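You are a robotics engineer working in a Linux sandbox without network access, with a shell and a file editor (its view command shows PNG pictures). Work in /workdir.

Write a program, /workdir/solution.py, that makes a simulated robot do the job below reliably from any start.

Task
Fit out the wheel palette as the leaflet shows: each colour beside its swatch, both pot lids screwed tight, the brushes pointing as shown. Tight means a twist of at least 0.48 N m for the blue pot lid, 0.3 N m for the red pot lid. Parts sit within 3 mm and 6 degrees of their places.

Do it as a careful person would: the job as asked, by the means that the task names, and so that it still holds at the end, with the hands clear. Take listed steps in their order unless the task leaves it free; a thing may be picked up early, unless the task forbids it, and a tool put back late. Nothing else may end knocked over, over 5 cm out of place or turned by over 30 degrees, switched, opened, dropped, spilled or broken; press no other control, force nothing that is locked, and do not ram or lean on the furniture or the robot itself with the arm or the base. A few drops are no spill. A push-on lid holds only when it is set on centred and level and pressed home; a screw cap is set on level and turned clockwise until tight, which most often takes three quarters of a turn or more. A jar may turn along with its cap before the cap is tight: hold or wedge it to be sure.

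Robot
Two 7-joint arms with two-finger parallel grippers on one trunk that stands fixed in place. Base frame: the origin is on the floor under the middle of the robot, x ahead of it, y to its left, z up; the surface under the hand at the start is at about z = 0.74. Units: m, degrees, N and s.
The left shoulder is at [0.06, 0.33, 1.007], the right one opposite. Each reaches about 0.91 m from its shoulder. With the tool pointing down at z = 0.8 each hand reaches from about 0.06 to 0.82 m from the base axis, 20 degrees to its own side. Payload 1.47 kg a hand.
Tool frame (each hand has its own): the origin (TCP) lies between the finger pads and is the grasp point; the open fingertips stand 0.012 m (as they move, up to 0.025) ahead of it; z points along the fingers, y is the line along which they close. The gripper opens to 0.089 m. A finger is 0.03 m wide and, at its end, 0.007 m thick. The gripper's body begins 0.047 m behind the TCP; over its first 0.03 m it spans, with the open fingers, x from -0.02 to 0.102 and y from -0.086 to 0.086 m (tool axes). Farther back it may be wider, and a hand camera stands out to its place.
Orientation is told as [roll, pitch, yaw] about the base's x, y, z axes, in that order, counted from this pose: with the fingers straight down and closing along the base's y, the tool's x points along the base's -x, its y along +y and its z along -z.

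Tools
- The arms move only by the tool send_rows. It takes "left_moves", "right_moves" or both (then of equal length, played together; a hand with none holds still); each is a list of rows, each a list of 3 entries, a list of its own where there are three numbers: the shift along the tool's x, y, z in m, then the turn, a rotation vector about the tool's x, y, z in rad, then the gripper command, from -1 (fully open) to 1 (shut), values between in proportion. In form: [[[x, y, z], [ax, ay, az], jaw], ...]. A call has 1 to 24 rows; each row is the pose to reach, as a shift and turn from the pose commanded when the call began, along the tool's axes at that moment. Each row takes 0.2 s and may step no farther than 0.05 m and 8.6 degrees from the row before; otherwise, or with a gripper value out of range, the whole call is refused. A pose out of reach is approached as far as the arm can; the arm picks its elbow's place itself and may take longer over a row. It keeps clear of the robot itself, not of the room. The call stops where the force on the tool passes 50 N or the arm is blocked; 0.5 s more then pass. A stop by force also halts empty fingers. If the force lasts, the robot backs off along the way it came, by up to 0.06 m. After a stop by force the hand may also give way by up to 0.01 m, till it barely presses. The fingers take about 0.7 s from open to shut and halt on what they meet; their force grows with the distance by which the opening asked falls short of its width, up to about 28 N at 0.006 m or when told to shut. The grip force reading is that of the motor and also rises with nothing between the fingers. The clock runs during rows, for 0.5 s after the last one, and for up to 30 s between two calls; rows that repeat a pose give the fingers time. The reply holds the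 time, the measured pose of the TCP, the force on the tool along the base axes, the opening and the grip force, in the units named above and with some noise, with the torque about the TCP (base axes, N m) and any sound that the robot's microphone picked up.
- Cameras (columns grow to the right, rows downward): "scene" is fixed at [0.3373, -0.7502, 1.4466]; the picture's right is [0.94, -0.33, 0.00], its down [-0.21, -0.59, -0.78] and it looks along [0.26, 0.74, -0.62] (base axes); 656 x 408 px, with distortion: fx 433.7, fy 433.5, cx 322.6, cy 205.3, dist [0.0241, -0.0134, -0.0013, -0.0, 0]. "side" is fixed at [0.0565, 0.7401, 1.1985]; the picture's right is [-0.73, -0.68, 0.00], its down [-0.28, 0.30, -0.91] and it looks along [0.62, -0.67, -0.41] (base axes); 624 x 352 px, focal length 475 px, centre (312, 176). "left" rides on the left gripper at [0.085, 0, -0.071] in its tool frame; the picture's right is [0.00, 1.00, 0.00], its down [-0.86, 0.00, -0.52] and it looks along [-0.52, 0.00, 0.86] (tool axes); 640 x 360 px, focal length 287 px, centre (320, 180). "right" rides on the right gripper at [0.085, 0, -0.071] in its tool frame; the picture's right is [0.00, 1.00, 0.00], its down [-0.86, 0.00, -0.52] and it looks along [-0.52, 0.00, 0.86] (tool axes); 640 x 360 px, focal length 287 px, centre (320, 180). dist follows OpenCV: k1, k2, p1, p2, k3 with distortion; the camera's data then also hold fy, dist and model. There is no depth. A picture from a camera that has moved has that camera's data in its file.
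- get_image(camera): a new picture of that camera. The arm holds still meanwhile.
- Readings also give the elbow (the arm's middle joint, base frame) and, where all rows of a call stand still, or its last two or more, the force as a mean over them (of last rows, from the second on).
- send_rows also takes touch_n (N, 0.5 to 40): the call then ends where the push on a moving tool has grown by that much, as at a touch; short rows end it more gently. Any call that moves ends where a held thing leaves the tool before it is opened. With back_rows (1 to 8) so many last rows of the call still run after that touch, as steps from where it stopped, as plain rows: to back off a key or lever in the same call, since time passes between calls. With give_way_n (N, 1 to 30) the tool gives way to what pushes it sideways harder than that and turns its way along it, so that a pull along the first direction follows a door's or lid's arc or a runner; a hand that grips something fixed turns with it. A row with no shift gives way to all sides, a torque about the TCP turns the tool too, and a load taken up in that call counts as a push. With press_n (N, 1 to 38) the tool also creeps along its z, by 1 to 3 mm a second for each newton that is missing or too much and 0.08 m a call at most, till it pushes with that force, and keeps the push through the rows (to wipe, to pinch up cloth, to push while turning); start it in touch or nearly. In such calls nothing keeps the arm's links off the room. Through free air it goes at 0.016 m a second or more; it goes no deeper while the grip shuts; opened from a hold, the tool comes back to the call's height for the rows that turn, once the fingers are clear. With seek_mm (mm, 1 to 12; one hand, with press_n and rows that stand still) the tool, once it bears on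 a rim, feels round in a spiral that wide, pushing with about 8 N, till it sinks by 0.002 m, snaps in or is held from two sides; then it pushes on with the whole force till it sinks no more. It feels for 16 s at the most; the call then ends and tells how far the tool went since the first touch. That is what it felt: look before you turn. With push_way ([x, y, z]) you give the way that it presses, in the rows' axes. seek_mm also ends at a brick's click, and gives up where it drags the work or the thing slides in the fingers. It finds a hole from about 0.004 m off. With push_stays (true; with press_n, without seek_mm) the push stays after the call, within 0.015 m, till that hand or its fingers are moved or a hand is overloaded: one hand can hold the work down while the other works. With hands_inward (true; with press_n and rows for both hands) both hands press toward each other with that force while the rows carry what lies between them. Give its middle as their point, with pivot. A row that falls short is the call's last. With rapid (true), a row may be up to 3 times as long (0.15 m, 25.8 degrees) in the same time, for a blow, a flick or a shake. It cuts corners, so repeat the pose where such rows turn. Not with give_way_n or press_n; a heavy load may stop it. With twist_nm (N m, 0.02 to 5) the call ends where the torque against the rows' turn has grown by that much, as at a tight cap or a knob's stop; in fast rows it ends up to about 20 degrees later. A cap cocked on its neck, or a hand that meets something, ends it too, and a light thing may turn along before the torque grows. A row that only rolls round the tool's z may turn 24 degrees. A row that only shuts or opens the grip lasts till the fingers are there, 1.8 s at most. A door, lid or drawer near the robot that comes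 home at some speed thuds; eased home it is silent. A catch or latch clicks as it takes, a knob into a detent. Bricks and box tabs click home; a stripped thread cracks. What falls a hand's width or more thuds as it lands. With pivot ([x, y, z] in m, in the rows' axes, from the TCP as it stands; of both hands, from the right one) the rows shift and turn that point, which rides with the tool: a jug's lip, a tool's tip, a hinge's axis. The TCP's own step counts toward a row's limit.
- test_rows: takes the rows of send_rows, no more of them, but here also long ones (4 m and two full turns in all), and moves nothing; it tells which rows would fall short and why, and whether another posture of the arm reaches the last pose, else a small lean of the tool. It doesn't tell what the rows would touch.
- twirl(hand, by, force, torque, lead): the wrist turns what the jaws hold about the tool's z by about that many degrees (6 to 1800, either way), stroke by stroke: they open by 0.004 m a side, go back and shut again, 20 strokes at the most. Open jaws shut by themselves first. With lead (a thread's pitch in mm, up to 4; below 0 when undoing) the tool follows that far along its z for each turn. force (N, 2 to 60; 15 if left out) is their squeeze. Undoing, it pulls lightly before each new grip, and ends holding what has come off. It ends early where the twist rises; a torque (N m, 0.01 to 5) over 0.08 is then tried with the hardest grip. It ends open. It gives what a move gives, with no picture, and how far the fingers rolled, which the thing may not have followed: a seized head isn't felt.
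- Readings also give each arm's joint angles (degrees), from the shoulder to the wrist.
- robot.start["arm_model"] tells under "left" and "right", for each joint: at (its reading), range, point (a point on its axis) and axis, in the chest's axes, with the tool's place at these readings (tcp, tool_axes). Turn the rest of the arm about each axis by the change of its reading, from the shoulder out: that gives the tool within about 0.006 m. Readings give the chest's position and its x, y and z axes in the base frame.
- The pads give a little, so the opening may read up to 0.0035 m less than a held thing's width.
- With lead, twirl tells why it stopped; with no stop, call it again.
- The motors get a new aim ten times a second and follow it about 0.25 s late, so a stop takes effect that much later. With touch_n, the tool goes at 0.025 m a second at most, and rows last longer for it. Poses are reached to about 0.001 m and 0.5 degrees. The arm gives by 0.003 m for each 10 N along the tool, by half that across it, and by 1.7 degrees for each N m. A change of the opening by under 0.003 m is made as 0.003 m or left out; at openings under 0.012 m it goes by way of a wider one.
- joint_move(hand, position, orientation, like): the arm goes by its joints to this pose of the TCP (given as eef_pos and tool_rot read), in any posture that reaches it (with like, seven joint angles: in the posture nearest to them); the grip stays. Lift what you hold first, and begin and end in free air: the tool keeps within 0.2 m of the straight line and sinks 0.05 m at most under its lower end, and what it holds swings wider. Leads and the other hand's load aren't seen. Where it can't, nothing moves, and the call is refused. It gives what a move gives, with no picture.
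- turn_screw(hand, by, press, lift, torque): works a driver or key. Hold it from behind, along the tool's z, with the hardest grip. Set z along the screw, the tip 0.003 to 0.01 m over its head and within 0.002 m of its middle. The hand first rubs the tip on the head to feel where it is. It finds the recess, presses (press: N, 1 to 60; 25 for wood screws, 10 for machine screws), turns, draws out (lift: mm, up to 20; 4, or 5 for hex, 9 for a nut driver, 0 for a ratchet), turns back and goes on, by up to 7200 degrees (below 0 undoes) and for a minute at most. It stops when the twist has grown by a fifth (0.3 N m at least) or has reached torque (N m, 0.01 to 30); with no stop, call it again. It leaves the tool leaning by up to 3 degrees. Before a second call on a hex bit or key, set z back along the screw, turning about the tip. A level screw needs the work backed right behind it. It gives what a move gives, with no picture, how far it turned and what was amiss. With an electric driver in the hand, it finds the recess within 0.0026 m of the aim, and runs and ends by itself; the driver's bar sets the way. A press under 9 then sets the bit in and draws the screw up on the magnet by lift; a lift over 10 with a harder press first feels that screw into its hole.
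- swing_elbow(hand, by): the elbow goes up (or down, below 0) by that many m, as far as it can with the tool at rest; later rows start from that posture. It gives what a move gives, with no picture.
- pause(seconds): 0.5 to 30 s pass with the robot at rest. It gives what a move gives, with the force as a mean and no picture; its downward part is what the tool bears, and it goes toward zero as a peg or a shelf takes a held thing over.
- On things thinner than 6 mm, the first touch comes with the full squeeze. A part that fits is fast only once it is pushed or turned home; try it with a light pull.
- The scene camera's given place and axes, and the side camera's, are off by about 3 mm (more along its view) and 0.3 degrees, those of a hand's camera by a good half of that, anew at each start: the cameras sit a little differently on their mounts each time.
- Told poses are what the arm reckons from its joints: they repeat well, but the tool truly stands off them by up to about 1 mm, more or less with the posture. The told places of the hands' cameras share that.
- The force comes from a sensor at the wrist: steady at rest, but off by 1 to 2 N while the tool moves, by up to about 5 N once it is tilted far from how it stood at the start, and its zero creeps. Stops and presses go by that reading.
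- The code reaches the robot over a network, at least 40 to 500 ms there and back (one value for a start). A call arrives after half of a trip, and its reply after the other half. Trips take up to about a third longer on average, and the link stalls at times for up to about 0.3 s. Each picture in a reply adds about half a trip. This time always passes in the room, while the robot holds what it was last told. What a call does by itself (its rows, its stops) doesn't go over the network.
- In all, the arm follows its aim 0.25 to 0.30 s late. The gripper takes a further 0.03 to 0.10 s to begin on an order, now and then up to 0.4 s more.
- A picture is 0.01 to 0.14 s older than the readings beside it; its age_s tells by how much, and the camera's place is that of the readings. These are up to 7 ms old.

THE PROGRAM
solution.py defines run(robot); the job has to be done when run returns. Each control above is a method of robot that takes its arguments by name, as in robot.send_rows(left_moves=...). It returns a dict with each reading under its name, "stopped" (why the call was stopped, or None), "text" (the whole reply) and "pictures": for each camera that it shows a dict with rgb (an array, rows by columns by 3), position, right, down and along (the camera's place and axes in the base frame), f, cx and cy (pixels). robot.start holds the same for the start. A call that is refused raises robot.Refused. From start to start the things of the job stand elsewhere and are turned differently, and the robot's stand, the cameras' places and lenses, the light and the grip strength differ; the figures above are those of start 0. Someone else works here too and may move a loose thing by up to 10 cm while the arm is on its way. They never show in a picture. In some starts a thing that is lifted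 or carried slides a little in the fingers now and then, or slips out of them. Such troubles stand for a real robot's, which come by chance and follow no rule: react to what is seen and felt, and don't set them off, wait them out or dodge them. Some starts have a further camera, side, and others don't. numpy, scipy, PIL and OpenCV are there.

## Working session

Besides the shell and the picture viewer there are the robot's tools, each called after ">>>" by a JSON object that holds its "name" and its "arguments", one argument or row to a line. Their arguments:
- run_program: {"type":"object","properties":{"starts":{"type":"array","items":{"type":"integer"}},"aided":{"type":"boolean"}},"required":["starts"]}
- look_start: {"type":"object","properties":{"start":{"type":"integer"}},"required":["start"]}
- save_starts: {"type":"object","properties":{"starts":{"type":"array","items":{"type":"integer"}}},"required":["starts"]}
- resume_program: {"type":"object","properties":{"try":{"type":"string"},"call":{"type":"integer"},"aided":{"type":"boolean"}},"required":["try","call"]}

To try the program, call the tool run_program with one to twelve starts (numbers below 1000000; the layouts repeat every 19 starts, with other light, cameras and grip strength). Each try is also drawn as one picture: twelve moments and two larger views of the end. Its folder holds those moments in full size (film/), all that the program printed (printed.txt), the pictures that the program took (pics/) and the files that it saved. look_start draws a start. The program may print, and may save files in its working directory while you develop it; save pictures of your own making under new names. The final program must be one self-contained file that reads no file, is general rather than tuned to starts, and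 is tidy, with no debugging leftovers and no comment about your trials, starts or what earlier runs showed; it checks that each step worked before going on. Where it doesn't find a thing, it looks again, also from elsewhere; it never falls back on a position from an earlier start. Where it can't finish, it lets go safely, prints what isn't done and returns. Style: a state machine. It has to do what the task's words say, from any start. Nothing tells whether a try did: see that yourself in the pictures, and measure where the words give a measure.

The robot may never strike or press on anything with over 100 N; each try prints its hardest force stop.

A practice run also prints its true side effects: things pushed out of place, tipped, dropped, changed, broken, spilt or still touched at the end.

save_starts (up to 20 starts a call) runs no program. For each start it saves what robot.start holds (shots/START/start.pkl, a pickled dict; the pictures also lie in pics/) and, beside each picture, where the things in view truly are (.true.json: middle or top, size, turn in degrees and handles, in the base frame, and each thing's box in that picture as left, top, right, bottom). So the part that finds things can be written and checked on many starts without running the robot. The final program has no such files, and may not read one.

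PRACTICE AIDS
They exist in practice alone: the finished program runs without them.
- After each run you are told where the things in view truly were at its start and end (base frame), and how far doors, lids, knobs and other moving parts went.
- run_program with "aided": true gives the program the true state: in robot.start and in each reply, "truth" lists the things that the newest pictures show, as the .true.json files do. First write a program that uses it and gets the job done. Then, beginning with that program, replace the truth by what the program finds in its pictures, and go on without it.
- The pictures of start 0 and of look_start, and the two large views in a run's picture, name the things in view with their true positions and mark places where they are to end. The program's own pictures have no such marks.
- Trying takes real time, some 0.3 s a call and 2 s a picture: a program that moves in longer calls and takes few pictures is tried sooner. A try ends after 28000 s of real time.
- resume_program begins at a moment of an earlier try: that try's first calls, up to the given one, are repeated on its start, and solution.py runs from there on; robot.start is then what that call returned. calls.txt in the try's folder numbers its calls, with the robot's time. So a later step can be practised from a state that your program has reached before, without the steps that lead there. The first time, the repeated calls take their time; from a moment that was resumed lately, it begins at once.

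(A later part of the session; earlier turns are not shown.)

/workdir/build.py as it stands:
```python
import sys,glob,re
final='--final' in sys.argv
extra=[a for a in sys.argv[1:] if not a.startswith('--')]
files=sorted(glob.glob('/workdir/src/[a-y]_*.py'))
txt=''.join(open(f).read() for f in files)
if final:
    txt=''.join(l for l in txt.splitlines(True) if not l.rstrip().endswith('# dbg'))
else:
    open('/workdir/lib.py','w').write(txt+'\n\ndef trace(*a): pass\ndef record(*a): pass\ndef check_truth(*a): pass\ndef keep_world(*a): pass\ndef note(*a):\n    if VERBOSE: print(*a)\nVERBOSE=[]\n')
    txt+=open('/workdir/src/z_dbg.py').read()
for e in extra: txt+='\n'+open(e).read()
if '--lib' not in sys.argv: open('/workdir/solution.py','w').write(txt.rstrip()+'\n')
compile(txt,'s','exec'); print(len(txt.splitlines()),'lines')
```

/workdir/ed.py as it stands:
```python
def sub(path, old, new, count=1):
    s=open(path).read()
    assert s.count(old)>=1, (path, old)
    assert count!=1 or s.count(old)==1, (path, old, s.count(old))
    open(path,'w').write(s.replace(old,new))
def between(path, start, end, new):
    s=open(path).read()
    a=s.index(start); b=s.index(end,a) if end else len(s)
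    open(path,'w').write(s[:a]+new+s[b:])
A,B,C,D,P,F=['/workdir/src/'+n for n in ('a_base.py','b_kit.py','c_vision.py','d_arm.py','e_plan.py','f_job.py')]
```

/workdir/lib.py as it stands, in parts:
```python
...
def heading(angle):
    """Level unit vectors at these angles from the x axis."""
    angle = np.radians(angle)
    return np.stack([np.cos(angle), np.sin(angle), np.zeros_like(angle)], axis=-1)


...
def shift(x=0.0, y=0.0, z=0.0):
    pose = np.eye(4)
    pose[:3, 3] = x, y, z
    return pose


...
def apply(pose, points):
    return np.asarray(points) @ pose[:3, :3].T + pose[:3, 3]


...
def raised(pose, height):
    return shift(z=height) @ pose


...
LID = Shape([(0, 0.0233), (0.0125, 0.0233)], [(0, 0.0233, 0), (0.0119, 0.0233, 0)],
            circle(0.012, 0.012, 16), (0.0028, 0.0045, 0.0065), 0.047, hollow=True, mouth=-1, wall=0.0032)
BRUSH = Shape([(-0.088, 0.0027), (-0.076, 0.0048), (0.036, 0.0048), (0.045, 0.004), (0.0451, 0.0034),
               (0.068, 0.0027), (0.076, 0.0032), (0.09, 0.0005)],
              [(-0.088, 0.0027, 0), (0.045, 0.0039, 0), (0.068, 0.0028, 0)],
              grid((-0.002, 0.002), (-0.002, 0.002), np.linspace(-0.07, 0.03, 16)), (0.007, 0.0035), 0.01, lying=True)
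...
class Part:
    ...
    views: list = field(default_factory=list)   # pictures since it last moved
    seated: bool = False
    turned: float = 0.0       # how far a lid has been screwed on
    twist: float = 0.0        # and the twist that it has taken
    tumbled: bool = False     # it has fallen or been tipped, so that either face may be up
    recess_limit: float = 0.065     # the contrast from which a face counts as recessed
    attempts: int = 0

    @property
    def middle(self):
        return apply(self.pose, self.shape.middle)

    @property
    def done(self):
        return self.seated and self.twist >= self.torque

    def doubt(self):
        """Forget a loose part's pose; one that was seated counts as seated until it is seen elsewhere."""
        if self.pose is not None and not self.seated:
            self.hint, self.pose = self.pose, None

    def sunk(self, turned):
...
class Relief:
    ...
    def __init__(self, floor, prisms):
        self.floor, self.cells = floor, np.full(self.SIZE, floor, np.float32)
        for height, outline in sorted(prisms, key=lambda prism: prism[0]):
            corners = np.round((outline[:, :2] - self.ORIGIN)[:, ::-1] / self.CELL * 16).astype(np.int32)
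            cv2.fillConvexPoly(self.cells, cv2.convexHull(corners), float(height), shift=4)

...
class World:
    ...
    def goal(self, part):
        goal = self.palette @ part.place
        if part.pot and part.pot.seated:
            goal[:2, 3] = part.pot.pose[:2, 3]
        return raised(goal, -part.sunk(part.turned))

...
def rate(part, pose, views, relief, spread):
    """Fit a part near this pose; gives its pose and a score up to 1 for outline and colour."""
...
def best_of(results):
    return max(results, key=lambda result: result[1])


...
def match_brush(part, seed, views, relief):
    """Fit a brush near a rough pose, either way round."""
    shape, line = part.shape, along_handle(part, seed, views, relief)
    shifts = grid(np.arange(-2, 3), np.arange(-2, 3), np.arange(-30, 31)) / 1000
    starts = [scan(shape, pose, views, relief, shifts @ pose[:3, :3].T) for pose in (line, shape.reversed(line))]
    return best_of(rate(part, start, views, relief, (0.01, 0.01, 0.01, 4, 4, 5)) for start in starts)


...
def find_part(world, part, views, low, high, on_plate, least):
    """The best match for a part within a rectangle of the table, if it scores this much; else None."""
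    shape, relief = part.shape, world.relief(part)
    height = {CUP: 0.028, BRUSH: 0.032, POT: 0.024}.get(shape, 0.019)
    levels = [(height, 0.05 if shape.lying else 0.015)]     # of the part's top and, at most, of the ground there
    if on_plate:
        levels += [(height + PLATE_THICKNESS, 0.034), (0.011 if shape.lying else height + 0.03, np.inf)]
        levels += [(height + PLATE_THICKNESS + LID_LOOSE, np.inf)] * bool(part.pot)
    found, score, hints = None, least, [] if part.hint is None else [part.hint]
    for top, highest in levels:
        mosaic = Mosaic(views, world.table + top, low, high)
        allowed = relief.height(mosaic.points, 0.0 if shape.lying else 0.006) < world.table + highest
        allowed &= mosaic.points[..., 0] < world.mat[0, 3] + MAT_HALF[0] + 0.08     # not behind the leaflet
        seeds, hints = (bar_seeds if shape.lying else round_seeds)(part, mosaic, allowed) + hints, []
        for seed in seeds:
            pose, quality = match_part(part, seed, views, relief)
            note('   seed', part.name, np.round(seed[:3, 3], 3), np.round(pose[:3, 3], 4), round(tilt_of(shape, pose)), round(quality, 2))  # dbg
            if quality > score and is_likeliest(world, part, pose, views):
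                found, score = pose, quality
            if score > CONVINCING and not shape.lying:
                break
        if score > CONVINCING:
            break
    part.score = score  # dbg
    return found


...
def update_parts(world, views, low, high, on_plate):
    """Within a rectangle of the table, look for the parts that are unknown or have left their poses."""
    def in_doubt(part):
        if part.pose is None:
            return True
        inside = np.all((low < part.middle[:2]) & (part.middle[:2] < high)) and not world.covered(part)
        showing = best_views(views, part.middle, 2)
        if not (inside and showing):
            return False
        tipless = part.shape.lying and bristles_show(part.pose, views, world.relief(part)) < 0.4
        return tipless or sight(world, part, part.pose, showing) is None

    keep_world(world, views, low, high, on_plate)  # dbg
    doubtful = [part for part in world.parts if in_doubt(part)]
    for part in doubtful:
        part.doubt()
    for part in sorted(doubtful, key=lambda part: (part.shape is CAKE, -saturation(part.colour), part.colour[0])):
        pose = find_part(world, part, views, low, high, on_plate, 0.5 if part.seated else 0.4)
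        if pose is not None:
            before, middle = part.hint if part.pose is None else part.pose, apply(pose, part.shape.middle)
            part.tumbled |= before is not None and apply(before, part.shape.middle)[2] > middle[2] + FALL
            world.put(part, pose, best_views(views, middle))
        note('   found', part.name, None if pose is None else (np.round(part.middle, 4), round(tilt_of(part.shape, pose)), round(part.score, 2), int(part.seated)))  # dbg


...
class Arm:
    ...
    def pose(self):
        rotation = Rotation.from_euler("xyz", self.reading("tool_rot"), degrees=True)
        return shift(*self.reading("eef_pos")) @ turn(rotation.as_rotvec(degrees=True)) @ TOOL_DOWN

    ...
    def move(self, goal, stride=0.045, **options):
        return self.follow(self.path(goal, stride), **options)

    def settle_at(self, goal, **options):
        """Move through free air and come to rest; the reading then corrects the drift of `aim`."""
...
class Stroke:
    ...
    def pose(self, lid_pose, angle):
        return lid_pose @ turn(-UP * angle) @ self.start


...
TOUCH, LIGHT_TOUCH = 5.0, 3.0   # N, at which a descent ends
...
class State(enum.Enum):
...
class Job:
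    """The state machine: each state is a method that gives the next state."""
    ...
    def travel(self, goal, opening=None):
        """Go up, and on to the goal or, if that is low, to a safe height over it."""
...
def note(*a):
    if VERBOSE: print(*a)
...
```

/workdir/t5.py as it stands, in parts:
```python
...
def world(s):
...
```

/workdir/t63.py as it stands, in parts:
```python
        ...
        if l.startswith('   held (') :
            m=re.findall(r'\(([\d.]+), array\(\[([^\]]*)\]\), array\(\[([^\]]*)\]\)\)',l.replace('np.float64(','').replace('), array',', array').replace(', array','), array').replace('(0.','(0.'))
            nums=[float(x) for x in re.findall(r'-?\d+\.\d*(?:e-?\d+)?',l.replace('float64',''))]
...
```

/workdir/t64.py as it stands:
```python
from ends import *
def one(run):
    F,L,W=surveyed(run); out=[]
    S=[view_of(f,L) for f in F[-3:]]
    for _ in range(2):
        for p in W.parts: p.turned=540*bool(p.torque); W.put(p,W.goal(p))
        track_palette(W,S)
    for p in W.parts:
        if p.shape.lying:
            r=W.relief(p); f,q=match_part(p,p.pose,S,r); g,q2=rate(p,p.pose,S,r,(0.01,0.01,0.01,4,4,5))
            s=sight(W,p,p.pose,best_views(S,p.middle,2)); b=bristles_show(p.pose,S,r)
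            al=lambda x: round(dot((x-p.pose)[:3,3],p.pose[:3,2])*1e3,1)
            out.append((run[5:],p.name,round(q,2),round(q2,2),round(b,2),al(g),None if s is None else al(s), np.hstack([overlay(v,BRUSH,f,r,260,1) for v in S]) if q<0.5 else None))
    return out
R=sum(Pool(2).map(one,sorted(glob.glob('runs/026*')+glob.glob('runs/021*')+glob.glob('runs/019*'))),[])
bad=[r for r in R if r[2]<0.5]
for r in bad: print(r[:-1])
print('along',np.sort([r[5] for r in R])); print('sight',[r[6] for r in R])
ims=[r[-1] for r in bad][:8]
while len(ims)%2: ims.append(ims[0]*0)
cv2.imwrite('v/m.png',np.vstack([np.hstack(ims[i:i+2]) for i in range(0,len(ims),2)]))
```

View /workdir/v/m.png

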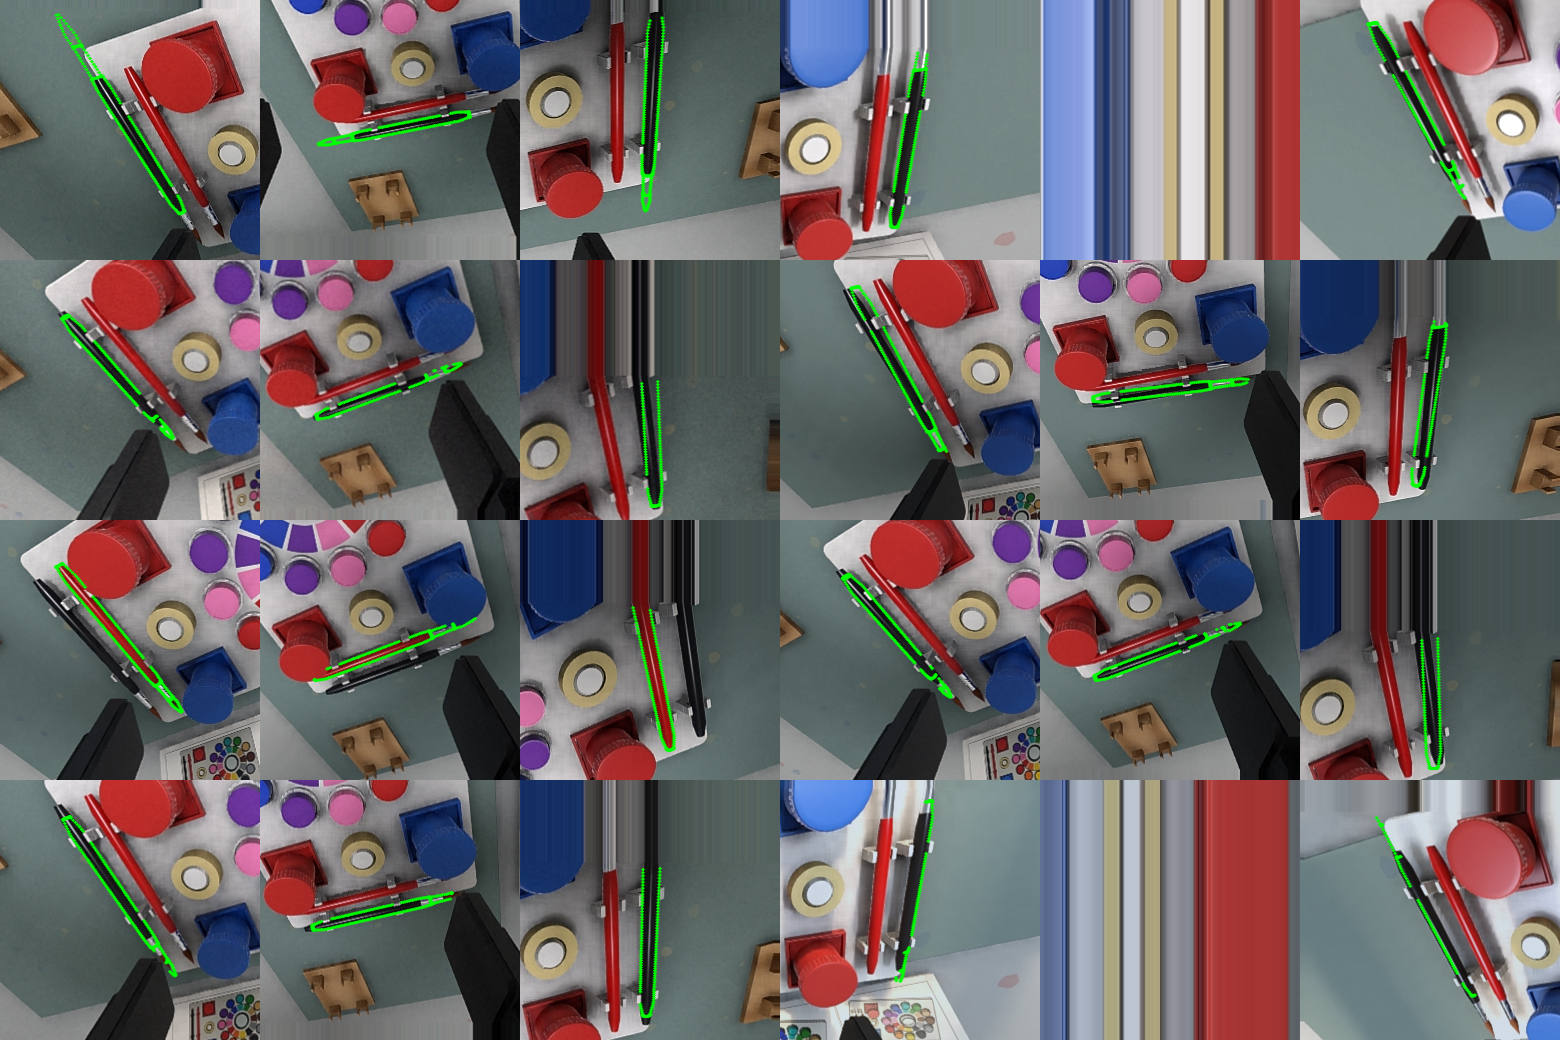

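```bash
cd /workdir && cat > e83.py <<'EOF'
from ed import *
sub(C,'''    return best_of(rate(part, start, views, relief, (0.01, 0.01, 0.01, 4, 4, 5)) for start in starts)
''','''    return best_of(rate(part, start, views, relief, (0.01, 0.01, 0.01, 4, 4, 5)) for start in starts + [seed])
''')
sub(C,'''    found, score, hints = None, least, [] if part.hint is None else [part.hint]
''','''    found, score, hints = None, least, [] if part.last_pose is None else [part.last_pose]
''')
sub(C,'''            before, middle = part.hint if part.pose is None else part.pose, apply(pose, part.shape.middle)
''','''            before, middle = part.last_pose, apply(pose, part.shape.middle)
''')
sub(B,'''    @property
    def done(self):''','''    @property
    def last_pose(self):
        return self.hint if self.pose is None else self.pose

    @property
    def done(self):''')
EOF
python e83.py && cat > x_cock.py <<'EOF'
# practice only: releases each lid once off centre on the rim, and each brush once off along its axis
def prepare(job):
    rng = np.random.default_rng(int(abs(job.arms[0].pose[:3, 3]).sum() * 1e6) + 1)
    todo = {p for p in job.world.parts if p.shape in (LID, BRUSH)}
    seat = Job.seat
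    def faulty(self):
        if self.part not in todo or not self.transfer.final:
            return seat(self)
        todo.discard(self.part)
        if self.part.shape is BRUSH:
            d = rng.choice([-1, 1]) * rng.uniform(0.002, 0.006)
            note('FAULT brush', round(d * 1e3, 1))
            self.transfer.place = shift(*self.transfer.goal[:3, 2] * d) @ self.transfer.place
            return seat(self)
        d = rng.uniform(0.0025, 0.005)
        note('FAULT lid', round(d * 1e3, 1))
        place = shift(*heading(rng.uniform(0, 360)) * d) @ self.transfer.place
        self.travel(self.transfer.place)
        self.arm.settle_at(raised(place, 0.0065), touch_n=TOUCH)
        self.arm.move(raised(place, 0.004), 0.0008, touch_n=LIGHT_TOUCH)
        return State.RELEASE
    Job.seat = faulty
EOF
export OMP_NUM_THREADS=1 OPENBLAS_NUM_THREADS=1; python build.py x_cock.py && python t64.py | sed 's/np.float64//g; s/np.float32//g' | grep -v '^sight\|^along\|^ -'
```

```text
2006 lines
('019_start17', 'black brush', (0.11), (0.0), (0.0), (-0.2), (0.0))
('021_start61', 'red brush', (0.41), (0.41), (0.6), (-0.0), (0.3))
('026_start107', 'red brush', (0.29), (0.29), (0.29), (-0.9), (-0.4))
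('026_start107', 'black brush', (0.17), (0.17), (0.08), (-0.2), (-0.3))
('026_start108', 'red brush', (0.45), (0.45), (0.69), (-0.1), (0.1))
```

>>> {"name": "run_program", "arguments": {
  "starts": [9,12,18,2],
  "aided": true
}}

```text
start 9: the program ran to its end; ended at 1355 s after 704 calls; force stops 0; side effects: none; picture: runs/028_start9/film.png
truly, at the start (base frame, m): wheel palette middle [0.625, -0.105, 0.765], turned -90.0 degrees; green colour cake middle [0.487, 0.284, 0.756], turned 93.0 degrees; pink colour cake middle [0.406, 0.287, 0.748], turned -175.0 degrees; black colour cake middle [0.473, 0.049, 0.756], turned 24.0 degrees; yellow colour cake middle [0.772, 0.208, 0.753], turned 122.0 degrees; blue colour cake middle [0.64, 0.198, 0.756], turned 142.0 degrees; brown colour cake middle [0.575, 0.125, 0.756], turned 128.0 degrees; red colour cake middle [0.773, 0.271, 0.753], turned 8.0 degrees; grey colour cake middle [0.646, 0.274, 0.756], turned -119.0 degrees; teal colour cake middle [0.586, 0.191, 0.756], turned 3.0 degrees; orange colour cake middle [0.709, 0.298, 0.753], turned 71.0 degrees; beige colour cake middle [0.701, 0.195, 0.756], turned -108.0 degrees; purple colour cake middle [0.691, 0.122, 0.756], turned 147.0 degrees; mixing cup middle [0.73, -0.465, 0.759], turned 90.0 degrees; masking tape roll middle [0.664, -0.483, 0.757], turned 80.0 degrees; blue water pot middle [0.73, -0.318, 0.77], turned -90.0 degrees
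truly, at the end (base frame, m): wheel palette middle [0.625, -0.105, 0.765], turned -90.0 degrees; green colour cake middle [0.554, -0.005, 0.77], turned 63.0 degrees; pink colour cake middle [0.625, -0.13, 0.77], turned -90.0 degrees; black colour cake middle [0.697, -0.006, 0.77], turned -46.0 degrees; yellow colour cake middle [0.708, -0.047, 0.77], turned -43.0 degrees; blue colour cake middle [0.554, -0.089, 0.77], turned -177.0 degrees; brown colour cake middle [0.626, 0.036, 0.77], turned 89.0 degrees; red colour cake middle [0.667, -0.119, 0.77], turned 155.0 degrees; grey colour cake middle [0.667, 0.025, 0.77], turned -93.0 degrees; teal colour cake middle [0.543, -0.047, 0.77], turned 8.0 degrees; orange colour cake middle [0.697, -0.089, 0.77], turned -66.0 degrees; beige colour cake middle [0.584, 0.024, 0.77], turned -128.0 degrees; purple colour cake middle [0.584, -0.119, 0.77], turned 106.0 degrees; mixing cup middle [0.626, -0.047, 0.773], turned 120.0 degrees; masking tape roll middle [0.625, -0.183, 0.771], turned 110.0 degrees; blue water pot middle [0.697, -0.183, 0.784], turned -91.0 degrees
The palette is fitted out.

start 12: the program ran to its end; ended at 1240 s after 622 calls; force stops 0; side effects: none; picture: runs/028_start12/film.png
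truly, at the start (base frame, m): wheel palette middle [0.673, -0.15, 0.765], turned -90.0 degrees; green colour cake middle [0.417, 0.143, 0.748], turned -42.0 degrees; pink colour cake middle [0.557, 0.255, 0.753], turned 153.0 degrees; black colour cake middle [0.502, 0.027, 0.756], turned -46.0 degrees; yellow colour cake middle [0.616, 0.253, 0.753], turned 31.0 degrees; blue colour cake middle [0.613, 0.139, 0.756], turned 90.0 degrees; brown colour cake middle [0.628, 0.061, 0.756], turned 125.0 degrees; red colour cake middle [0.82, 0.22, 0.753], turned 36.0 degrees; grey colour cake middle [0.683, 0.139, 0.756], turned 90.0 degrees; teal colour cake middle [0.683, 0.073, 0.756], turned 90.0 degrees; orange colour cake middle [0.685, 0.214, 0.756], turned 150.0 degrees; beige colour cake middle [0.784, 0.131, 0.756], turned -156.0 degrees; purple colour cake middle [0.761, 0.224, 0.756], turned 118.0 degrees; mixing cup middle [0.766, -0.552, 0.758], turned -136.0 degrees; masking tape roll middle [0.497, -0.498, 0.757], turned 165.0 degrees; blue water pot middle [0.778, -0.363, 0.77], turned -90.0 degrees
truly, at the end (base frame, m): wheel palette middle [0.673, -0.149, 0.765], turned -90.0 degrees; green colour cake middle [0.601, -0.05, 0.77], turned -72.0 degrees; pink colour cake middle [0.674, -0.174, 0.77], turned 26.0 degrees; black colour cake middle [0.745, -0.05, 0.77], turned -145.0 degrees; yellow colour cake middle [0.757, -0.091, 0.77], turned 1.0 degrees; blue colour cake middle [0.601, -0.133, 0.77], turned 155.0 degrees; brown colour cake middle [0.673, -0.009, 0.77], turned 120.0 degrees; red colour cake middle [0.715, -0.163, 0.77], turned -127.0 degrees; grey colour cake middle [0.715, -0.02, 0.77], turned 150.0 degrees; teal colour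 cake middle [0.59, -0.091, 0.77], turned 101.0 degrees; orange colour cake middle [0.745, -0.133, 0.77], turned 45.0 degrees; beige colour cake middle [0.632, -0.02, 0.77], turned 108.0 degrees; purple colour cake middle [0.632, -0.164, 0.77], turned 153.0 degrees; mixing cup middle [0.674, -0.092, 0.773], turned -108.0 degrees; masking tape roll middle [0.674, -0.227, 0.771], turned -109.0 degrees; blue water pot middle [0.745, -0.227, 0.784], turned -91.0 degrees
The palette is fitted out.

start 18: the program ran to its end; ended at 1283 s after 720 calls; force stops 0; side effects: none; picture: runs/028_start18/film.png
truly, at the start (base frame, m): wheel palette middle [0.673, -0.05, 0.765], turned -90.0 degrees; green colour cake middle [0.426, 0.047, 0.748], turned -113.0 degrees; pink colour cake middle [0.43, 0.121, 0.748], turned 54.0 degrees; black colour cake middle [0.484, 0.323, 0.753], turned -3.0 degrees; yellow colour cake middle [0.613, 0.305, 0.756], turned 90.0 degrees; blue colour cake middle [0.625, 0.214, 0.756], turned -25.0 degrees; brown colour cake middle [0.729, 0.19, 0.756], turned 80.0 degrees; red colour cake middle [0.692, 0.354, 0.753], turned -110.0 degrees; grey colour cake middle [0.683, 0.239, 0.756], turned 90.0 degrees; teal colour cake middle [0.811, 0.342, 0.756], turned 64.0 degrees; orange colour cake middle [0.753, 0.305, 0.756], turned 90.0 degrees; beige colour cake middle [0.78, 0.248, 0.756], turned -60.0 degrees; purple colour cake middle [0.8, 0.19, 0.756], turned -120.0 degrees; mixing cup middle [0.778, -0.41, 0.759], turned 90.0 degrees; masking tape roll middle [0.674, -0.498, 0.749], turned 159.0 degrees; blue water pot middle [0.778, -0.263, 0.77], turned -90.0 degrees
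truly, at the end (base frame, m): wheel palette middle [0.673, -0.049, 0.765], turned -90.0 degrees; green colour cake middle [0.601, 0.05, 0.77], turned -124.0 degrees; pink colour cake middle [0.673, -0.074, 0.77], turned 8.0 degrees; black colour cake middle [0.745, 0.051, 0.77], turned 121.0 degrees; yellow colour cake middle [0.756, 0.009, 0.77], turned 126.0 degrees; blue colour cake middle [0.601, -0.033, 0.77], turned 4.0 degrees; brown colour cake middle [0.673, 0.092, 0.77], turned 31.0 degrees; red colour cake middle [0.715, -0.063, 0.77], turned 166.0 degrees; grey colour cake middle [0.715, 0.081, 0.77], turned 120.0 degrees; teal colour cake middle [0.59, 0.009, 0.77], turned -31.0 degrees; orange colour cake middle [0.745, -0.032, 0.77], turned 110.0 degrees; beige colour cake middle [0.632, 0.081, 0.77], turned -176.0 degrees; purple colour cake middle [0.632, -0.063, 0.77], turned -80.0 degrees; mixing cup middle [0.673, 0.009, 0.773], turned 169.0 degrees; masking tape roll middle [0.674, -0.127, 0.771], turned -168.0 degrees; blue water pot middle [0.745, -0.127, 0.784], turned -91.0 degrees
The palette is fitted out.

start 2: the program ran to its end; ended at 1102 s after 578 calls; force stops 0; side effects: none; picture: runs/028_start2/film.png
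truly, at the start (base frame, m): wheel palette middle [0.62, -0.197, 0.765], turned -90.0 degrees; green colour cake middle [0.459, 0.03, 0.756], turned 30.0 degrees; pink colour cake middle [0.514, 0.115, 0.756], turned 129.0 degrees; black colour cake middle [0.478, -0.051, 0.756], turned -17.0 degrees; yellow colour cake middle [0.576, 0.189, 0.756], turned -123.0 degrees; blue colour cake middle [0.745, 0.091, 0.756], turned -81.0 degrees; brown colour cake middle [0.678, 0.109, 0.756], turned 56.0 degrees; red colour cake middle [0.58, 0.074, 0.756], turned -6.0 degrees; grey colour cake middle [0.651, 0.177, 0.756], turned 103.0 degrees; teal colour cake middle [0.649, 0.042, 0.756], turned 84.0 degrees; orange colour cake middle [0.765, 0.154, 0.753], turned -14.0 degrees; beige colour cake middle [0.706, 0.171, 0.756], turned -134.0 degrees; purple colour cake middle [0.698, 0.026, 0.756], turned 90.0 degrees; mixing cup middle [0.727, -0.557, 0.759], turned 90.0 degrees; masking tape roll middle [0.437, -0.392, 0.756], turned -125.0 degrees; blue water pot middle [0.726, -0.41, 0.77], turned -90.0 degrees
truly, at the end (base frame, m): wheel palette middle [0.62, -0.198, 0.765], turned -90.0 degrees; green colour cake middle [0.548, -0.099, 0.77], turned 17.0 degrees; pink colour cake middle [0.62, -0.223, 0.77], turned 90.0 degrees; black colour cake middle [0.691, -0.098, 0.77], turned -57.0 degrees; yellow colour cake middle [0.702, -0.139, 0.77], turned -67.0 degrees; blue colour cake middle [0.548, -0.182, 0.77], turned -121.0 degrees; brown colour cake middle [0.619, -0.057, 0.77], turned 16.0 degrees; red colour cake middle [0.662, -0.211, 0.77], turned -65.0 degrees; grey colour cake middle [0.661, -0.068, 0.77], turned 174.0 degrees; teal colour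 cake middle [0.537, -0.14, 0.77], turned 100.0 degrees; orange colour cake middle [0.692, -0.18, 0.77], turned -131.0 degrees; beige colour cake middle [0.577, -0.068, 0.77], turned -158.0 degrees; purple colour cake middle [0.579, -0.212, 0.77], turned -179.0 degrees; mixing cup middle [0.619, -0.139, 0.773], turned -154.0 degrees; masking tape roll middle [0.621, -0.275, 0.771], turned 11.0 degrees; blue water pot middle [0.693, -0.275, 0.784], turned -91.0 degrees
The palette is fitted out.
```

```bash
cd /workdir; export OMP_NUM_THREADS=1 OPENBLAS_NUM_THREADS=1; for s in 9 12 18 2; do echo "== $s"; awk '/^PLAN (red|blue) lid/{p=1} p' runs/028_start$s/trace.txt | grep -v '^  *[0-9]*\.[0-9] [lr] \|picture\|palette\|twist\|seed\|flat\|^CHOOSE\|^PLAN\|^GRASP\|^CARRY\|^RELEASE\|^TURN\|TRUTH\|   plan\|sight [a-z]* \(cake\|cup\|pot\|roll\)' | sed 's/np.float64//g; s/array//g; s/  */ /g' | grep -v 'ferrule' | cut -c1-90 | tr '\n' '|' | fold -w 3000; echo; done; python ends.py 028
```

```text
== 9
APPROACH blue lid| sight blue lid 0.83 [0.3 0.2] 1.4|ALIGN blue lid| held (0.77, ([1.2, 0.1, 0. ]), ([-0., -0.])) (0.77, ([ 1.3, 0.1, -0.1]), ([-0.2, -0. ]))|SEAT blue lid|FAULT lid 3.3|CHECK blue lid| sight blue lid 0.19 [-0.6 0.1] 2.7|SEARCH blue lid| sight red lid 0.81 [-0. -0.1] 0.4| sight blue lid 0.2 [-0.1 0.1] 2.0| found blue lid (([ 0.6578, -0.1505, 0.7798]), 23, 0.72, 0)|APPROACH blue lid| sight blue lid 0.67 [0.4 0.8] 1.1|ALIGN blue lid| held (0.75, ([-0.4, 0. , -0. ]), ([ 0.3, -0. ])) (0.7, ([ 0. , -0.1, -0.9]), ([-1.8, -0. |SEAT blue lid| gap 1.9 [-0.3 0.5 -0.2]|EXAMINE blue lid| sight blue lid 0.7 [ 0.4 -0.6] 0.4| sight blue lid 0.66 [ 0.1 -0.2] 1.5| sight blue lid 0.67 [ 0.1 -0. ] 3.1| recess [0.22 0.44 0.77] 0.07|APPROACH blue lid| sight blue lid 0.7 [0.4 0.2] 0.8|ALIGN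 blue lid| held (0.71, ([-0.1, -0. , -0. ]), ([-0.4, 0. ])) (0.69, ([ 0. , -0.2, -0. ]), ([-0., -0.]|SEAT blue lid| gap 1.6 [ 0.2 -0.3 0.1]|SEARCH blue lid| sight red lid 0.71 [0.4 0.2] 1.9| sight red brush 0.75 [-0.3 0.5] 0.6| sight black brush 0.74 [ 0.2 -0.2] 0.6| found blue lid (([ 0.6539, -0.3865, 0.7717]), 89, 0.68, 0)|APPROACH blue lid| sight blue lid 0.65 [0.2 0.2] 1.7|ALIGN blue lid| held (0.63, ([-0.1, -0.3, -0. ]), ([-0.6, -0. ])) (0.77, ([-1.7, -0.2, 3.4]), ([-1., -0.]|SEAT blue lid| gap 0.2 [-0. 0.5 -0.2]|SEARCH blue lid| sight red lid 0.62 [-0. 0.2] 2.4| sight black brush 0.81 [-0.2 -0.1] 0.6| found blue lid (([ 0.7156, -0.3557, 0.7544]), 0, 0.64, 0)|EXAMINE blue lid| sight blue lid 0.8 [-0.1 -0. ] 1.1| sight blue lid 0.82 [0. 0.1] 0.7| sight blue lid 0.56 [-0.3 0.1] 3.4| recess [0. 0.01 0.03] 0.27|APPROACH blue lid| sight blue lid 0.83 [0.2 0.1] 1.4|ALIGN blue lid| held (0.72, ([0.4, 0. , 0. ]), ([-0., -0.])) (0.74, ([ 0.3, -0. , 0.1]), ([-0.4, 0. ]))|SEAT blue lid| gap -0.2 [-0.1 -0. -0.1]|CHECK blue lid| sight blue lid 0.65 [-0.4 0.2] 0.4|REACH_LID blue lid| stroke 119 0.0| stroke 238 0.0| stroke 357 0.0| stroke 476 0.0| stroke 532 0.62|CHECK blue lid| sight blue lid 0.69 [0.2 0.5] 0.4|APPROACH red lid| sight red lid 0.82 [0.4 0.5] 0.5|ALIGN red lid| held (0.79, ([0.3, 0.1, 0. ]), ([-0., -0.])) (0.82, ([0.1, 0.1, 0.3]), ([-0.2, -0. ]))|SEAT red lid|FAULT lid 4.6|CHECK red lid| sight red lid 0.23 [ 0.4 -1.4] 0.5|SEARCH red lid| sight red lid 0.29 [ 1. -0.6] 0.5| sight blue lid 0.73 [-0.5 -0.3] 1.1| found red lid (([ 0.5595, -0.1849, 0.8094]), 26, 0.68, 0)|APPROACH red lid| sight red lid 0.69 [0.2 0.2] 0.4|ALIGN red lid| held (0.76, ([0. , 0.1, 0. ]), ([-0.9, -0. ])) (0.76, ([-0.1, 0.1, 0.1]), ([-0.8, -0. ]))|SEAT red lid| gap 0.2 [0.5 0.2 0.1]|CHECK red lid|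 sight red lid 0.69 [-0.2 -0.2] 0.1|REACH_LID red lid| stroke 119 0.0| stroke 238 0.0| stroke 357 0.0| stroke 476 0.0| stroke 535 0.43|CHECK red lid| sight red lid 0.71 [0.1 0.2] 0.3|APPROACH tape roll|ALIGN tape roll| held (0.73, ([0.2, 0.3, 0. ]), ([-0., -0.])) (0.82, ([-0.5, 0.3, 1. ]), ([-0.2, -0. ]))|SEAT tape roll| gap -0.2 [-0.4 -0. -0. ]|CHECK tape roll|APPROACH black brush| sight black bru
sh 0.65 [0.1 0.3] 0.3|ALIGN black brush| held 0.68 [-0.3 0.1 0. ]|SEAT black brush|FAULT brush 5.3| gap 0.8 [ 0.1 0.4 -0. ]|CHECK black brush| sight black brush 0.55 [ 5.1 -0.4] 0.3|SEARCH black brush| sight red lid 0.69 [ 0.4 -0.7] 1.4| sight blue lid 0.65 [-0.5 -0.7] 1.3| sight red brush 0.68 [-1. 0.2] 0.5| sight black brush 0.63 [ 5.3 -0.3] 0.9| found black brush (([ 0.6312, -0.2566, 0.7795]), 0, 0.77, 0)|APPROACH black brush| sight black brush 0.66 [0.2 0.3] 0.2|ALIGN black brush| held 0.69 [-0.5 0.5 0. ]|SEAT black brush| gap 0.9 [-0.1 0.5 -0.1]|CHECK black brush| sight black brush 0.63 [-0. 0.4] 0.3|APPROACH red brush| sight red brush 0.69 [-0.6 0.9] 0.5|ALIGN red brush| held 0.65 [-0.2 0.1 0. ]|SEAT red brush|FAULT brush -2.5| gap 0.6 [0.5 0.5 0. ]|CHECK red brush| sight red brush 0.54 [-2.4 -0.4] 1.0|APPROACH red brush| sight red brush 0.67 [0.1 0.1] 0.8|SEARCH red brush| sight red lid 0.73 [ 0.5 -1.1] 1.2| sight blue lid 0.64 [-0.5 -1. ] 1.4| sight black brush 0.74 [-0.3 -1.6] 0.8| found red brush (([ 0.6237, -0.2304, 0.7797]), 0, 0.71, 0)|APPROACH red brush| sight red brush 0.61 [ 0.7 -0. ] 0.6|ALIGN red brush| held 0.56 [ 0.5 -0.1 0. ]|SEAT red brush| gap 0.4 [0.1 0.4 0.1]|CHECK red brush| sight red brush 0.71 [ 1.1 -0.2] 0.9|INSPECT red brush| sight red lid 0.69 [ 0.1 -0.4] 0.7| sight blue lid 0.57 [-0.1 -0.3] 0.9| sight red brush 0.73 [0.2 0.2] 0.2| sight black brush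 0.74 [-0.3 -1.6] 0.3|FINISH red brush|
== 12
APPROACH blue lid| sight blue lid 0.85 [-0. 0.5] 1.7|ALIGN blue lid| held (0.62, ([-0.3, 0.2, 0. ]), ([0., 0.])) (0.67, ([-1. , 0.1, 1.1]), ([1.2, 0. ]))|SEAT blue lid|FAULT lid 4.8|CHECK blue lid| sight blue lid 0.2 [ 1.2 -1. ] 0.5|SEARCH blue lid| sight red lid 0.82 [-0. 0.2] 0.3| sight blue lid 0.22 [-0.8 -0.1] 1.2| found blue lid (([ 0.737 , -0.225 , 0.8092]), 28, 0.54, 0)|APPROACH blue lid| sight blue lid 0.61 [-0.4 0.2] 0.7|ALIGN blue lid| held (0.61, ([ 0.1, -0.2, 0. ]), ([-0.3, -0. ])) (0.7, ([-0.7, -0.2, 1.4]), ([ 1.8, -0. ]|SEAT blue lid| gap -0.1 [ 0.6 0.2 -0.2]|CHECK blue lid| sight blue lid 0.65 [ 0.5 -0.3] 0.6|REACH_LID blue lid| stroke 119 0.0| stroke 238 0.0| stroke 357 0.0| stroke 476 0.0| stroke 532 0.62|CHECK blue lid| sight blue lid 0.66 [ 0.5 -0.2] 0.5|APPROACH red lid| sight red lid 0.83 [0.2 0.6] 0.6|ALIGN red lid| held (0.72, ([ 0.1, -0.2, 0. ]), ([-0., 0.])) (0.76, ([-0.5, -0.2, 1. ]), ([ 1.6, -0. ]))|SEAT red lid|FAULT lid 2.5|CHECK red lid| sight red lid 0.26 [ 0.7 -0.3] 0.2|SEARCH red lid| sight red lid 0.5 [ 1.1 -2.5] 0.3| sight blue lid 0.66 [-1.4 0. ] 1.3|REACH_LID red lid| stroke 119 0.0| stroke 238 0.0| stroke 357 0.0| stroke 476 0.0| stroke 595 0.0| stroke 649 0.04|CHECK red lid| sight red lid 0.67 [-0.3 0.9] 0.4|REACH_LID red lid| stroke 656 0.46|CHECK red lid| sight red lid 0.73 [-0.8 0.5] 0.6|APPROACH tape roll|ALIGN tape roll| held (0.75, ([-0.6, -0.6, 0. ]), ([-0., -0.])) (0.77, ([-0.9, -0.7, 0.3]), ([-0., -0.]))|SEAT tape roll| gap 0.0 [-0.4 0. 0.2]|CHECK tape roll|APPROACH red brush| sight red brush 0.71 [-0.2 0.7] 0.5|ALIGN red brush| held 0.65 [-0.8 0.1 -0. ]|SEAT red brush|FAULT brush 3.0| gap 0.3 [ 0.1 0.3 -0.3]|CHECK red brush| sight red brush 0.59 [3. 0.3] 0.9|SEARCH red brush| sight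 red lid 0.64 [ 1.4 -0.4] 1.5| sight blue lid 0.55 [-1. -0.3] 1.3| sight red brush 0.72 [ 3. -0.1] 0.6| sight black brush 0.67 [-1.2 0.4] 0.1| found red brush (([ 0.6771, -0.2761, 0.7794]), 0, 0.74, 0)|APPROACH red brush| sight red brush 0.66 [0.5 0.6] 0.5|ALIGN red brush| held 0.65 [-0.3 0.2 -0. ]|SEAT red brush| gap 0.5 [-0.1 0.6 0.1]|CHECK red brush| sight red brush 0.63 [0.4 0.2] 0.9|APPROACH black brush| sight black brush 0.61 [-1.1 0.9] 0.2|ALIGN black brush| held 0.7 [-0.3 0.2 -0. ]|SEAT black brush|FAULT brush 5.2| gap 0.8 [0.2 0.1 0.1]|CHECK black brush| sight black brush 0.53 [5. 0.] 0.7|SEARCH black brush| sight red lid 0.6 [ 1.2 -0.1] 1.7| sight blue lid 0.54 [-0.8 -0.3] 1.3| sight red brush 0.74 [-0.5 0.6] 0.6| sight black brush 0.62 [ 4.8 -0.1] 0.8| found black brush (([ 0.6791, -0.3021, 0.7792]), 0, 0.77, 0)|APPROACH black brush| sight black brush 0.64 [0.5 0.4] 0.4|ALIGN black brush| held 0.7 [-0.6 0. 0. ]|SEAT black brush| gap -0.1 [-0.3 0.6 0.4]|CHECK black brush| sight black brush 0.62 [0.3 0.2] 0.6|INSPECT black brush| sight red lid 0.63 [0.7 0.1] 0.5| sight blue lid 0.6 [-0.5 -0.1] 0.5| sight red brush 0.74 [-0.4 0.3] 0.2| sight black brush 0.74 [-0. -0.7] 0.2|FINISH black brush|
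== 18
APPROACH blue lid| sight blue lid 0.86 [ 0.6 -1. ] 1.5|ALIGN blue lid| held (0.71, ([ 0.3, 0.7, -0. ]), ([0., 0.])) (0.67, ([-0.3, 0.7, 0.9]), ([ 0.9, -0. ]))|SEAT blue lid|FAULT lid 3.3|CHECK blue lid| sight blue lid 0.16 [0.6 1. ] 0.6|SEARCH blue lid| sight red lid 0.79 [ 0.2 -0.8] 0.4| sight blue lid 0.19 [1.2 0.2] 0.6| found blue lid (([ 0.7519, -0.1291, 0.8094]), 24, 0.65, 0)|APPROACH blue lid| sight blue lid 0.77 [ 0.5 -0.5] 0.4|ALIGN blue lid| held (0.82, ([ 0.7, 0.8, -0. ]), ([ 1.3, -0. ])) (0.8, ([ 0.7, 0.8, -0. ]), ([ 0., -0.]))|SEAT blue lid| gap -0.1 [-0.2 -0. -0.3]|CHECK blue lid| sight blue lid 0.77 [0. 0.1] 0.8|REACH_LID blue lid| stroke 89 0.0| stroke 178 0.0| stroke 267 0.0| stroke 356 0.0| stroke 445 0.0| stroke 536 0.64|CHECK blue lid| sight blue lid 0.72 [ 1.2 -0.6] 1.6|APPROACH red lid| sight red lid 0.85 [ 0.4 -0.8] 0.6|ALIGN red lid| held (0.75, ([ 1.2, 0.2, -0. ]), ([ 0., -0.])) (0.75, ([ 1.4, 0.2, -0.2]), ([0.2, 0. ]))|SEAT red lid|FAULT lid 2.7|CHECK red lid| sight red lid 0.38 [ 1.6 -0.4] 0.3|REACH_LID red lid| stroke 119 0.0| stroke 134 0.02|CHECK red lid| sight red lid 0.25 [-0.8 0.7] 3.8|SEARCH red lid| sight red lid 0.34 [ 1.1 -1.1] 1.2| sight blue lid 0.71 [-1.5 0.8] 1.0|REACH_LID red lid|SEARCH red lid| sight red lid 0.28 [0.3 1.3] 2.6| sight blue lid 0.62 [-1.7 0.7] 1.0| found red lid (([ 0.6514, -0.1242, 0.7816]), 21, 0.61, 0)|APPROACH red lid| sight red lid 0.44 [-0.4 -0.3] 2.4|SEARCH red lid| sight blue lid 0.7 [-1.1 0.8] 0.6| found red lid (([ 0.6512, -0.1245, 0.781 ]), 33, 0.66, 0)|APPROACH red lid| sight red lid 0.74 [-0.5 -0.6] 1.4|ALIGN red lid| held (0.76, ([-0.2, 0.7, -0. ]), ([-0.1, 0. ])) (0.77, ([ 0.3, 0.6, -0.6]), ([-0.5, -0. ]|SEAT red lid| gap 1.2 [0. 0.1 0.1]|EXAMINE red lid| sight red lid 0.8 [-0.7 -0.4] 0.2| sight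 red lid 0.8 [ 0.2 -0.4] 1.7| sight red lid 0.74 [-0.4 -1.2] 2.4| recess [0.22 0.4 0.72] 0.07|APPROACH red lid| sight red lid 0.66 [-0.4 -0.9] 0.9|ALIGN red lid| held (0.65, ([-0.1, 0. , -0. ]), ([ 0.4, -0. ])) (0.64, ([-0.2, 0.1, -0. ]), ([ 0., -0.])|SEAT red lid| gap 2.4 [-0.1 -0. -0. ]|SEARCH red lid| sight red brush 0.74 [-0.5 -0.9] 0.7| sight black brush 0.71 [-0.5 -0.6] 0.9| found red lid (([ 0.6835, -0.3306, 0.7705]), 89, 0.72, 0)|APPROACH red lid| sight red lid 0.7 [-0.6 -0.9] 1.3|ALIGN red lid| held (0.68, ([-0.2, 0.2, -0. ]), ([-1.3, -0. ])) (0.79, ([-2.2, 0.3, 4.1]), ([-1., 0.]))|SEAT red lid| gap -1.0 [ 0.2 0.5 -0. ]|SEARCH red lid| sight red brush 0.75 [-0.4 -0.9] 0.7| sight black brush 0.71 [-0.5 -0.7] 1.0| found red lid (([ 0.6827, -0.317 , 0.7541]), 0, 0.68, 0)|EXAMINE red lid| sight red lid 0.8 [-0.6 0.3] 1.2| sight red lid 0.81 [ 0.3 -0. ] 0.5| sight red lid 0.55 [-0.6 -0.8] 3.1| recess [0. 0. 0.03] 0.26|APPROACH red lid| sight red lid 0.84 [0. 0.4] 1.4|ALIGN red lid| held (0.71, ([ 0.4, 0.3, -0. ]), ([0., 0.])) (0.77, ([ 1. , 0.3, -0.8]), ([ 0.2, -0. ]))|SEAT red lid| gap -0.3 [-0.3 -0.1 0.2]|CHECK red lid| sight red lid 0.72 [0. 0.5] 0.3|REACH_LID red lid| stroke 11
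9 0.0| stroke 238 0.0| stroke 357 0.0| stroke 476 0.0| stroke 538 0.45|CHECK red lid| sight red lid 0.7 [-0.4 1. ] 0.3|APPROACH tape roll|ALIGN tape roll| held (0.81, ([0.3, 0.5, 0. ]), ([-0., 0.])) (0.81, ([ 0.3, 0.5, -0.1]), ([-0.4, -0. ]))|SEAT tape roll| gap -0.1 [ 0.2 0.5 -0.1]|CHECK tape roll|APPROACH red brush| sight red brush 0.73 [ 0.1 -0.6] 0.5|ALIGN red brush| held 0.66 [-0. 0.6 0. ]|SEAT red brush|FAULT brush -5.3| gap -0.6 [ 0.7 0.5 -0.2]|CHECK red brush| sight red brush 0.54 [-4.4 0.1] 0.9|SEARCH red brush| sight red lid 0.7 [ 0.9 -1.8] 1.2| sight blue lid 0.63 [-1.3 -0.1] 1.4| sight red brush 0.77 [-4.7 0. ] 0.7| sight black brush 0.69 [-0.5 -0.5] 1.0| found red brush (([ 0.6702, -0.1759, 0.7786]), 0, 0.71, 0)|APPROACH red brush| sight red brush 0.69 [ 0.6 -0.6] 0.8|ALIGN red brush| held 0.64 [0.1 0.4 0. ]|SEAT red brush| gap -0.7 [-0.1 -0.1 -0.1]|CHECK red brush| sight red brush 0.7 [0.3 0.1] 0.9|APPROACH black brush| sight black brush 0.66 [-0.1 -0.8] 1.0|ALIGN black brush| held 0.7 [0. 0.7 0. ]|SEAT black brush|FAULT brush 3.1| gap 0.2 [ 1. 0.1 -0.1]|CHECK black brush| sight black brush 0.58 [ 2.9 -0.3] 0.9|APPROACH black brush| sight black brush 0.66 [-0.2 -0. ] 0.9|SEARCH black brush| sight red lid 0.65 [ 0.8 -2.1] 1.4| sight blue lid 0.63 [-1.5 -0.7] 1.4| sight red brush 0.72 [-0.3 -0.4] 0.7| found black brush (([ 0.6782, -0.2017, 0.7784]), 0, 0.74, 0)|APPROACH black brush| sight black brush 0.7 [ 0.5 -0.3] 1.0|ALIGN black brush| held 0.6 [-0.2 0.8 0. ]|SEAT black brush| gap -1.0 [ 1.5 -0.3 -0.2]|CHECK black brush| sight black brush 0.7 [ 0.7 -1. ] 0.8|INSPECT black brush| sight red lid 0.63 [ 0.3 -0.6] 0.7| sight blue lid 0.56 [-1.1 0.8] 0.9| sight red brush 0.73 [-1. 0.6] 0.4| sight black brush 0.69 [-0.4 1.7] 0.6|FINISH black brush|
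== 2
APPROACH blue lid| sight blue lid 0.85 [ 0.1 -0.4] 1.3|ALIGN blue lid| held (0.73, ([ 0.4, -0. , 0. ]), ([-0., -0.])) (0.75, ([-0. , 0. , 0.5]), ([ 0.3, -0. ]))|SEAT blue lid|FAULT lid 4.3|CHECK blue lid| sight blue lid 0.26 [0.2 0.2] 0.4|SEARCH blue lid| sight red lid 0.81 [-0.2 -0.3] 0.3| sight blue lid 0.26 [1.2 1.9] 0.7| found blue lid (([ 0.6964, -0.2689, 0.8099]), 22, 0.73, 0)|APPROACH blue lid| sight blue lid 0.76 [0.5 0.3] 0.7|ALIGN blue lid| held (0.63, ([ 1.1, -0.1, 0. ]), ([-0.2, -0. ])) (0.65, ([ 0.6, -0. , 0.8]), ([0.4, 0. ])|SEAT blue lid| gap 0.3 [0.1 0.5 0. ]|CHECK blue lid| sight blue lid 0.68 [-0. 0.6] 0.5|REACH_LID blue lid| stroke 119 0.0| stroke 238 0.0| stroke 357 0.0| stroke 476 0.0| stroke 536 0.61|CHECK blue lid| sight blue lid 0.72 [-0.3 0.4] 0.4|APPROACH red lid| sight red lid 0.85 [ 0.3 -0.1] 0.6|ALIGN red lid| held (0.71, ([ 0.2, 0.3, -0. ]), ([ 0., -0.])) (0.73, ([-0. , 0.2, 0.3]), ([ 0.5, -0. ]))|SEAT red lid|FAULT lid 3.5|CHECK red lid| sight red lid 0.41 [-0.7 -1.2] 0.3|REACH_LID red lid| stroke 119 0.0| stroke 238 0.0| stroke 357 0.0| stroke 476 0.0| stroke 595 0.0| stroke 657 0.43|CHECK red lid| sight red lid 0.73 [-0.6 0.1] 0.3|APPROACH tape roll|ALIGN tape roll| held (0.84, ([1.2, 0.2, 0. ]), ([-0.9, 0. ])) (0.88, ([0.3, 0.3, 0.6]), ([-0.6, 0. ]))|SEAT tape roll| gap 0.6 [-0. 0.2 0.1]|CHECK tape roll|APPROACH black brush| sight black brush 0.69 [ 0.4 -0.3] 0.3|ALIGN black brush| held 0.71 [-0.3 0.4 0. ]|SEAT black brush|FAULT brush 4.9| gap 0.5 [0.5 0.1 0.1]|CHECK black brush| sight black brush 0.56 [ 5.1 -0.1] 0.3|SEARCH black brush| sight red lid 0.69 [ 0.5 -0.9] 1.5| sight blue lid 0.68 [-0.3 -0.8] 1.3| sight red brush 0.74 [-0.7 -0. ] 0.6| sight black brush 0.63 [ 4.8 -0.5] 0.2| found black brush (([ 0.6279, -0.3485, 0.7795]),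 0, 0.84, 0)|APPROACH black brush| sight black brush 0.72 [0.1 0.4] 0.5|ALIGN black brush| held 0.72 [-0.1 0.2 0. ]|SEAT black brush| gap 0.4 [-0. -0.2 0.2]|CHECK black brush| sight black brush 0.7 [-0.6 0.2] 0.3|APPROACH red brush| sight red brush 0.7 [-0.4 -0.2] 0.5|ALIGN red brush| held 0.66 [-0.1 0.3 -0. ]|SEAT red brush|FAULT brush 4.9| gap 1.1 [ 0.4 -0.2 0.1]|CHECK red brush| sight red brush 0.59 [4.5 0.3] 1.1|SEARCH red brush| sight red lid 0.69 [ 0.8 -1.2] 1.4| sight blue lid 0.67 [-0.2 -0.9] 1.4| sight red brush 0.63 [4.9 0. ] 0.6| sight black brush 0.8 [ 0.2 -1.2] 0.6| found red brush (([ 0.6271, -0.3217, 0.78 ]), 0, 0.76, 0)|APPROACH red brush| sight red brush 0.7 [0.5 0.2] 0.8|ALIGN red brush| held 0.71 [-0. 0. 0.]|SEAT red brush| gap -0.1 [-0. 0.4 0.1]|CHECK red brush| sight red brush 0.72 [0.4 0.1] 1.0|INSPECT red brush| sight red lid 0.69 [ 0.1 -0. ] 0.6| sight blue lid 0.63 [-0.1 -0.3] 1.0| sight red brush 0.71 [0.3 0.2] 0.4| sight black brush 0.71 [ 0.2 -1.2] 0.2|FINISH red brush|
028_start2 pics 104 | beige cake 2.3mm/0.5° q0.77 | red pot 3.5mm/0.8° q0.43 | red lid 0.8mm/1.3° q0.73 | blue lid 1.0mm/1.0° q0.63 | red brush 1.5mm/0.4° q0.72 | black brush 1.2mm/0.1° q0.74
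028_start9 pics 131 | red pot 3.5mm/0.9° q0.33 | red lid 0.4mm/0.7° q0.70 | blue pot 3.9mm/1.7° q0.51 | blue lid 0.4mm/0.6° q0.58 | red brush 1.6mm/0.4° q0.70 | black brush 1.4mm/0.1° q0.72
028_start12 pics 112 | red pot 3.3mm/0.8° q0.38 | red lid 0.9mm/1.8° q0.69 | blue pot 3.9mm/1.4° q0.32 | blue lid 0.4mm/1.8° q0.63 | red brush 1.4mm/0.2° q0.71 | black brush 0.8mm/0.2° q0.73
028_start18 pics 135 | red pot 4.3mm/0.5° q0.32 | red lid 1.4mm/1.1° q0.73 | blue pot 3.9mm/1.4° q0.51 | blue lid 0.7mm/0.9° q0.59 | red brush 1.5mm/0.2° q0.72 | black brush 1.1mm/0.5° q0.69
```

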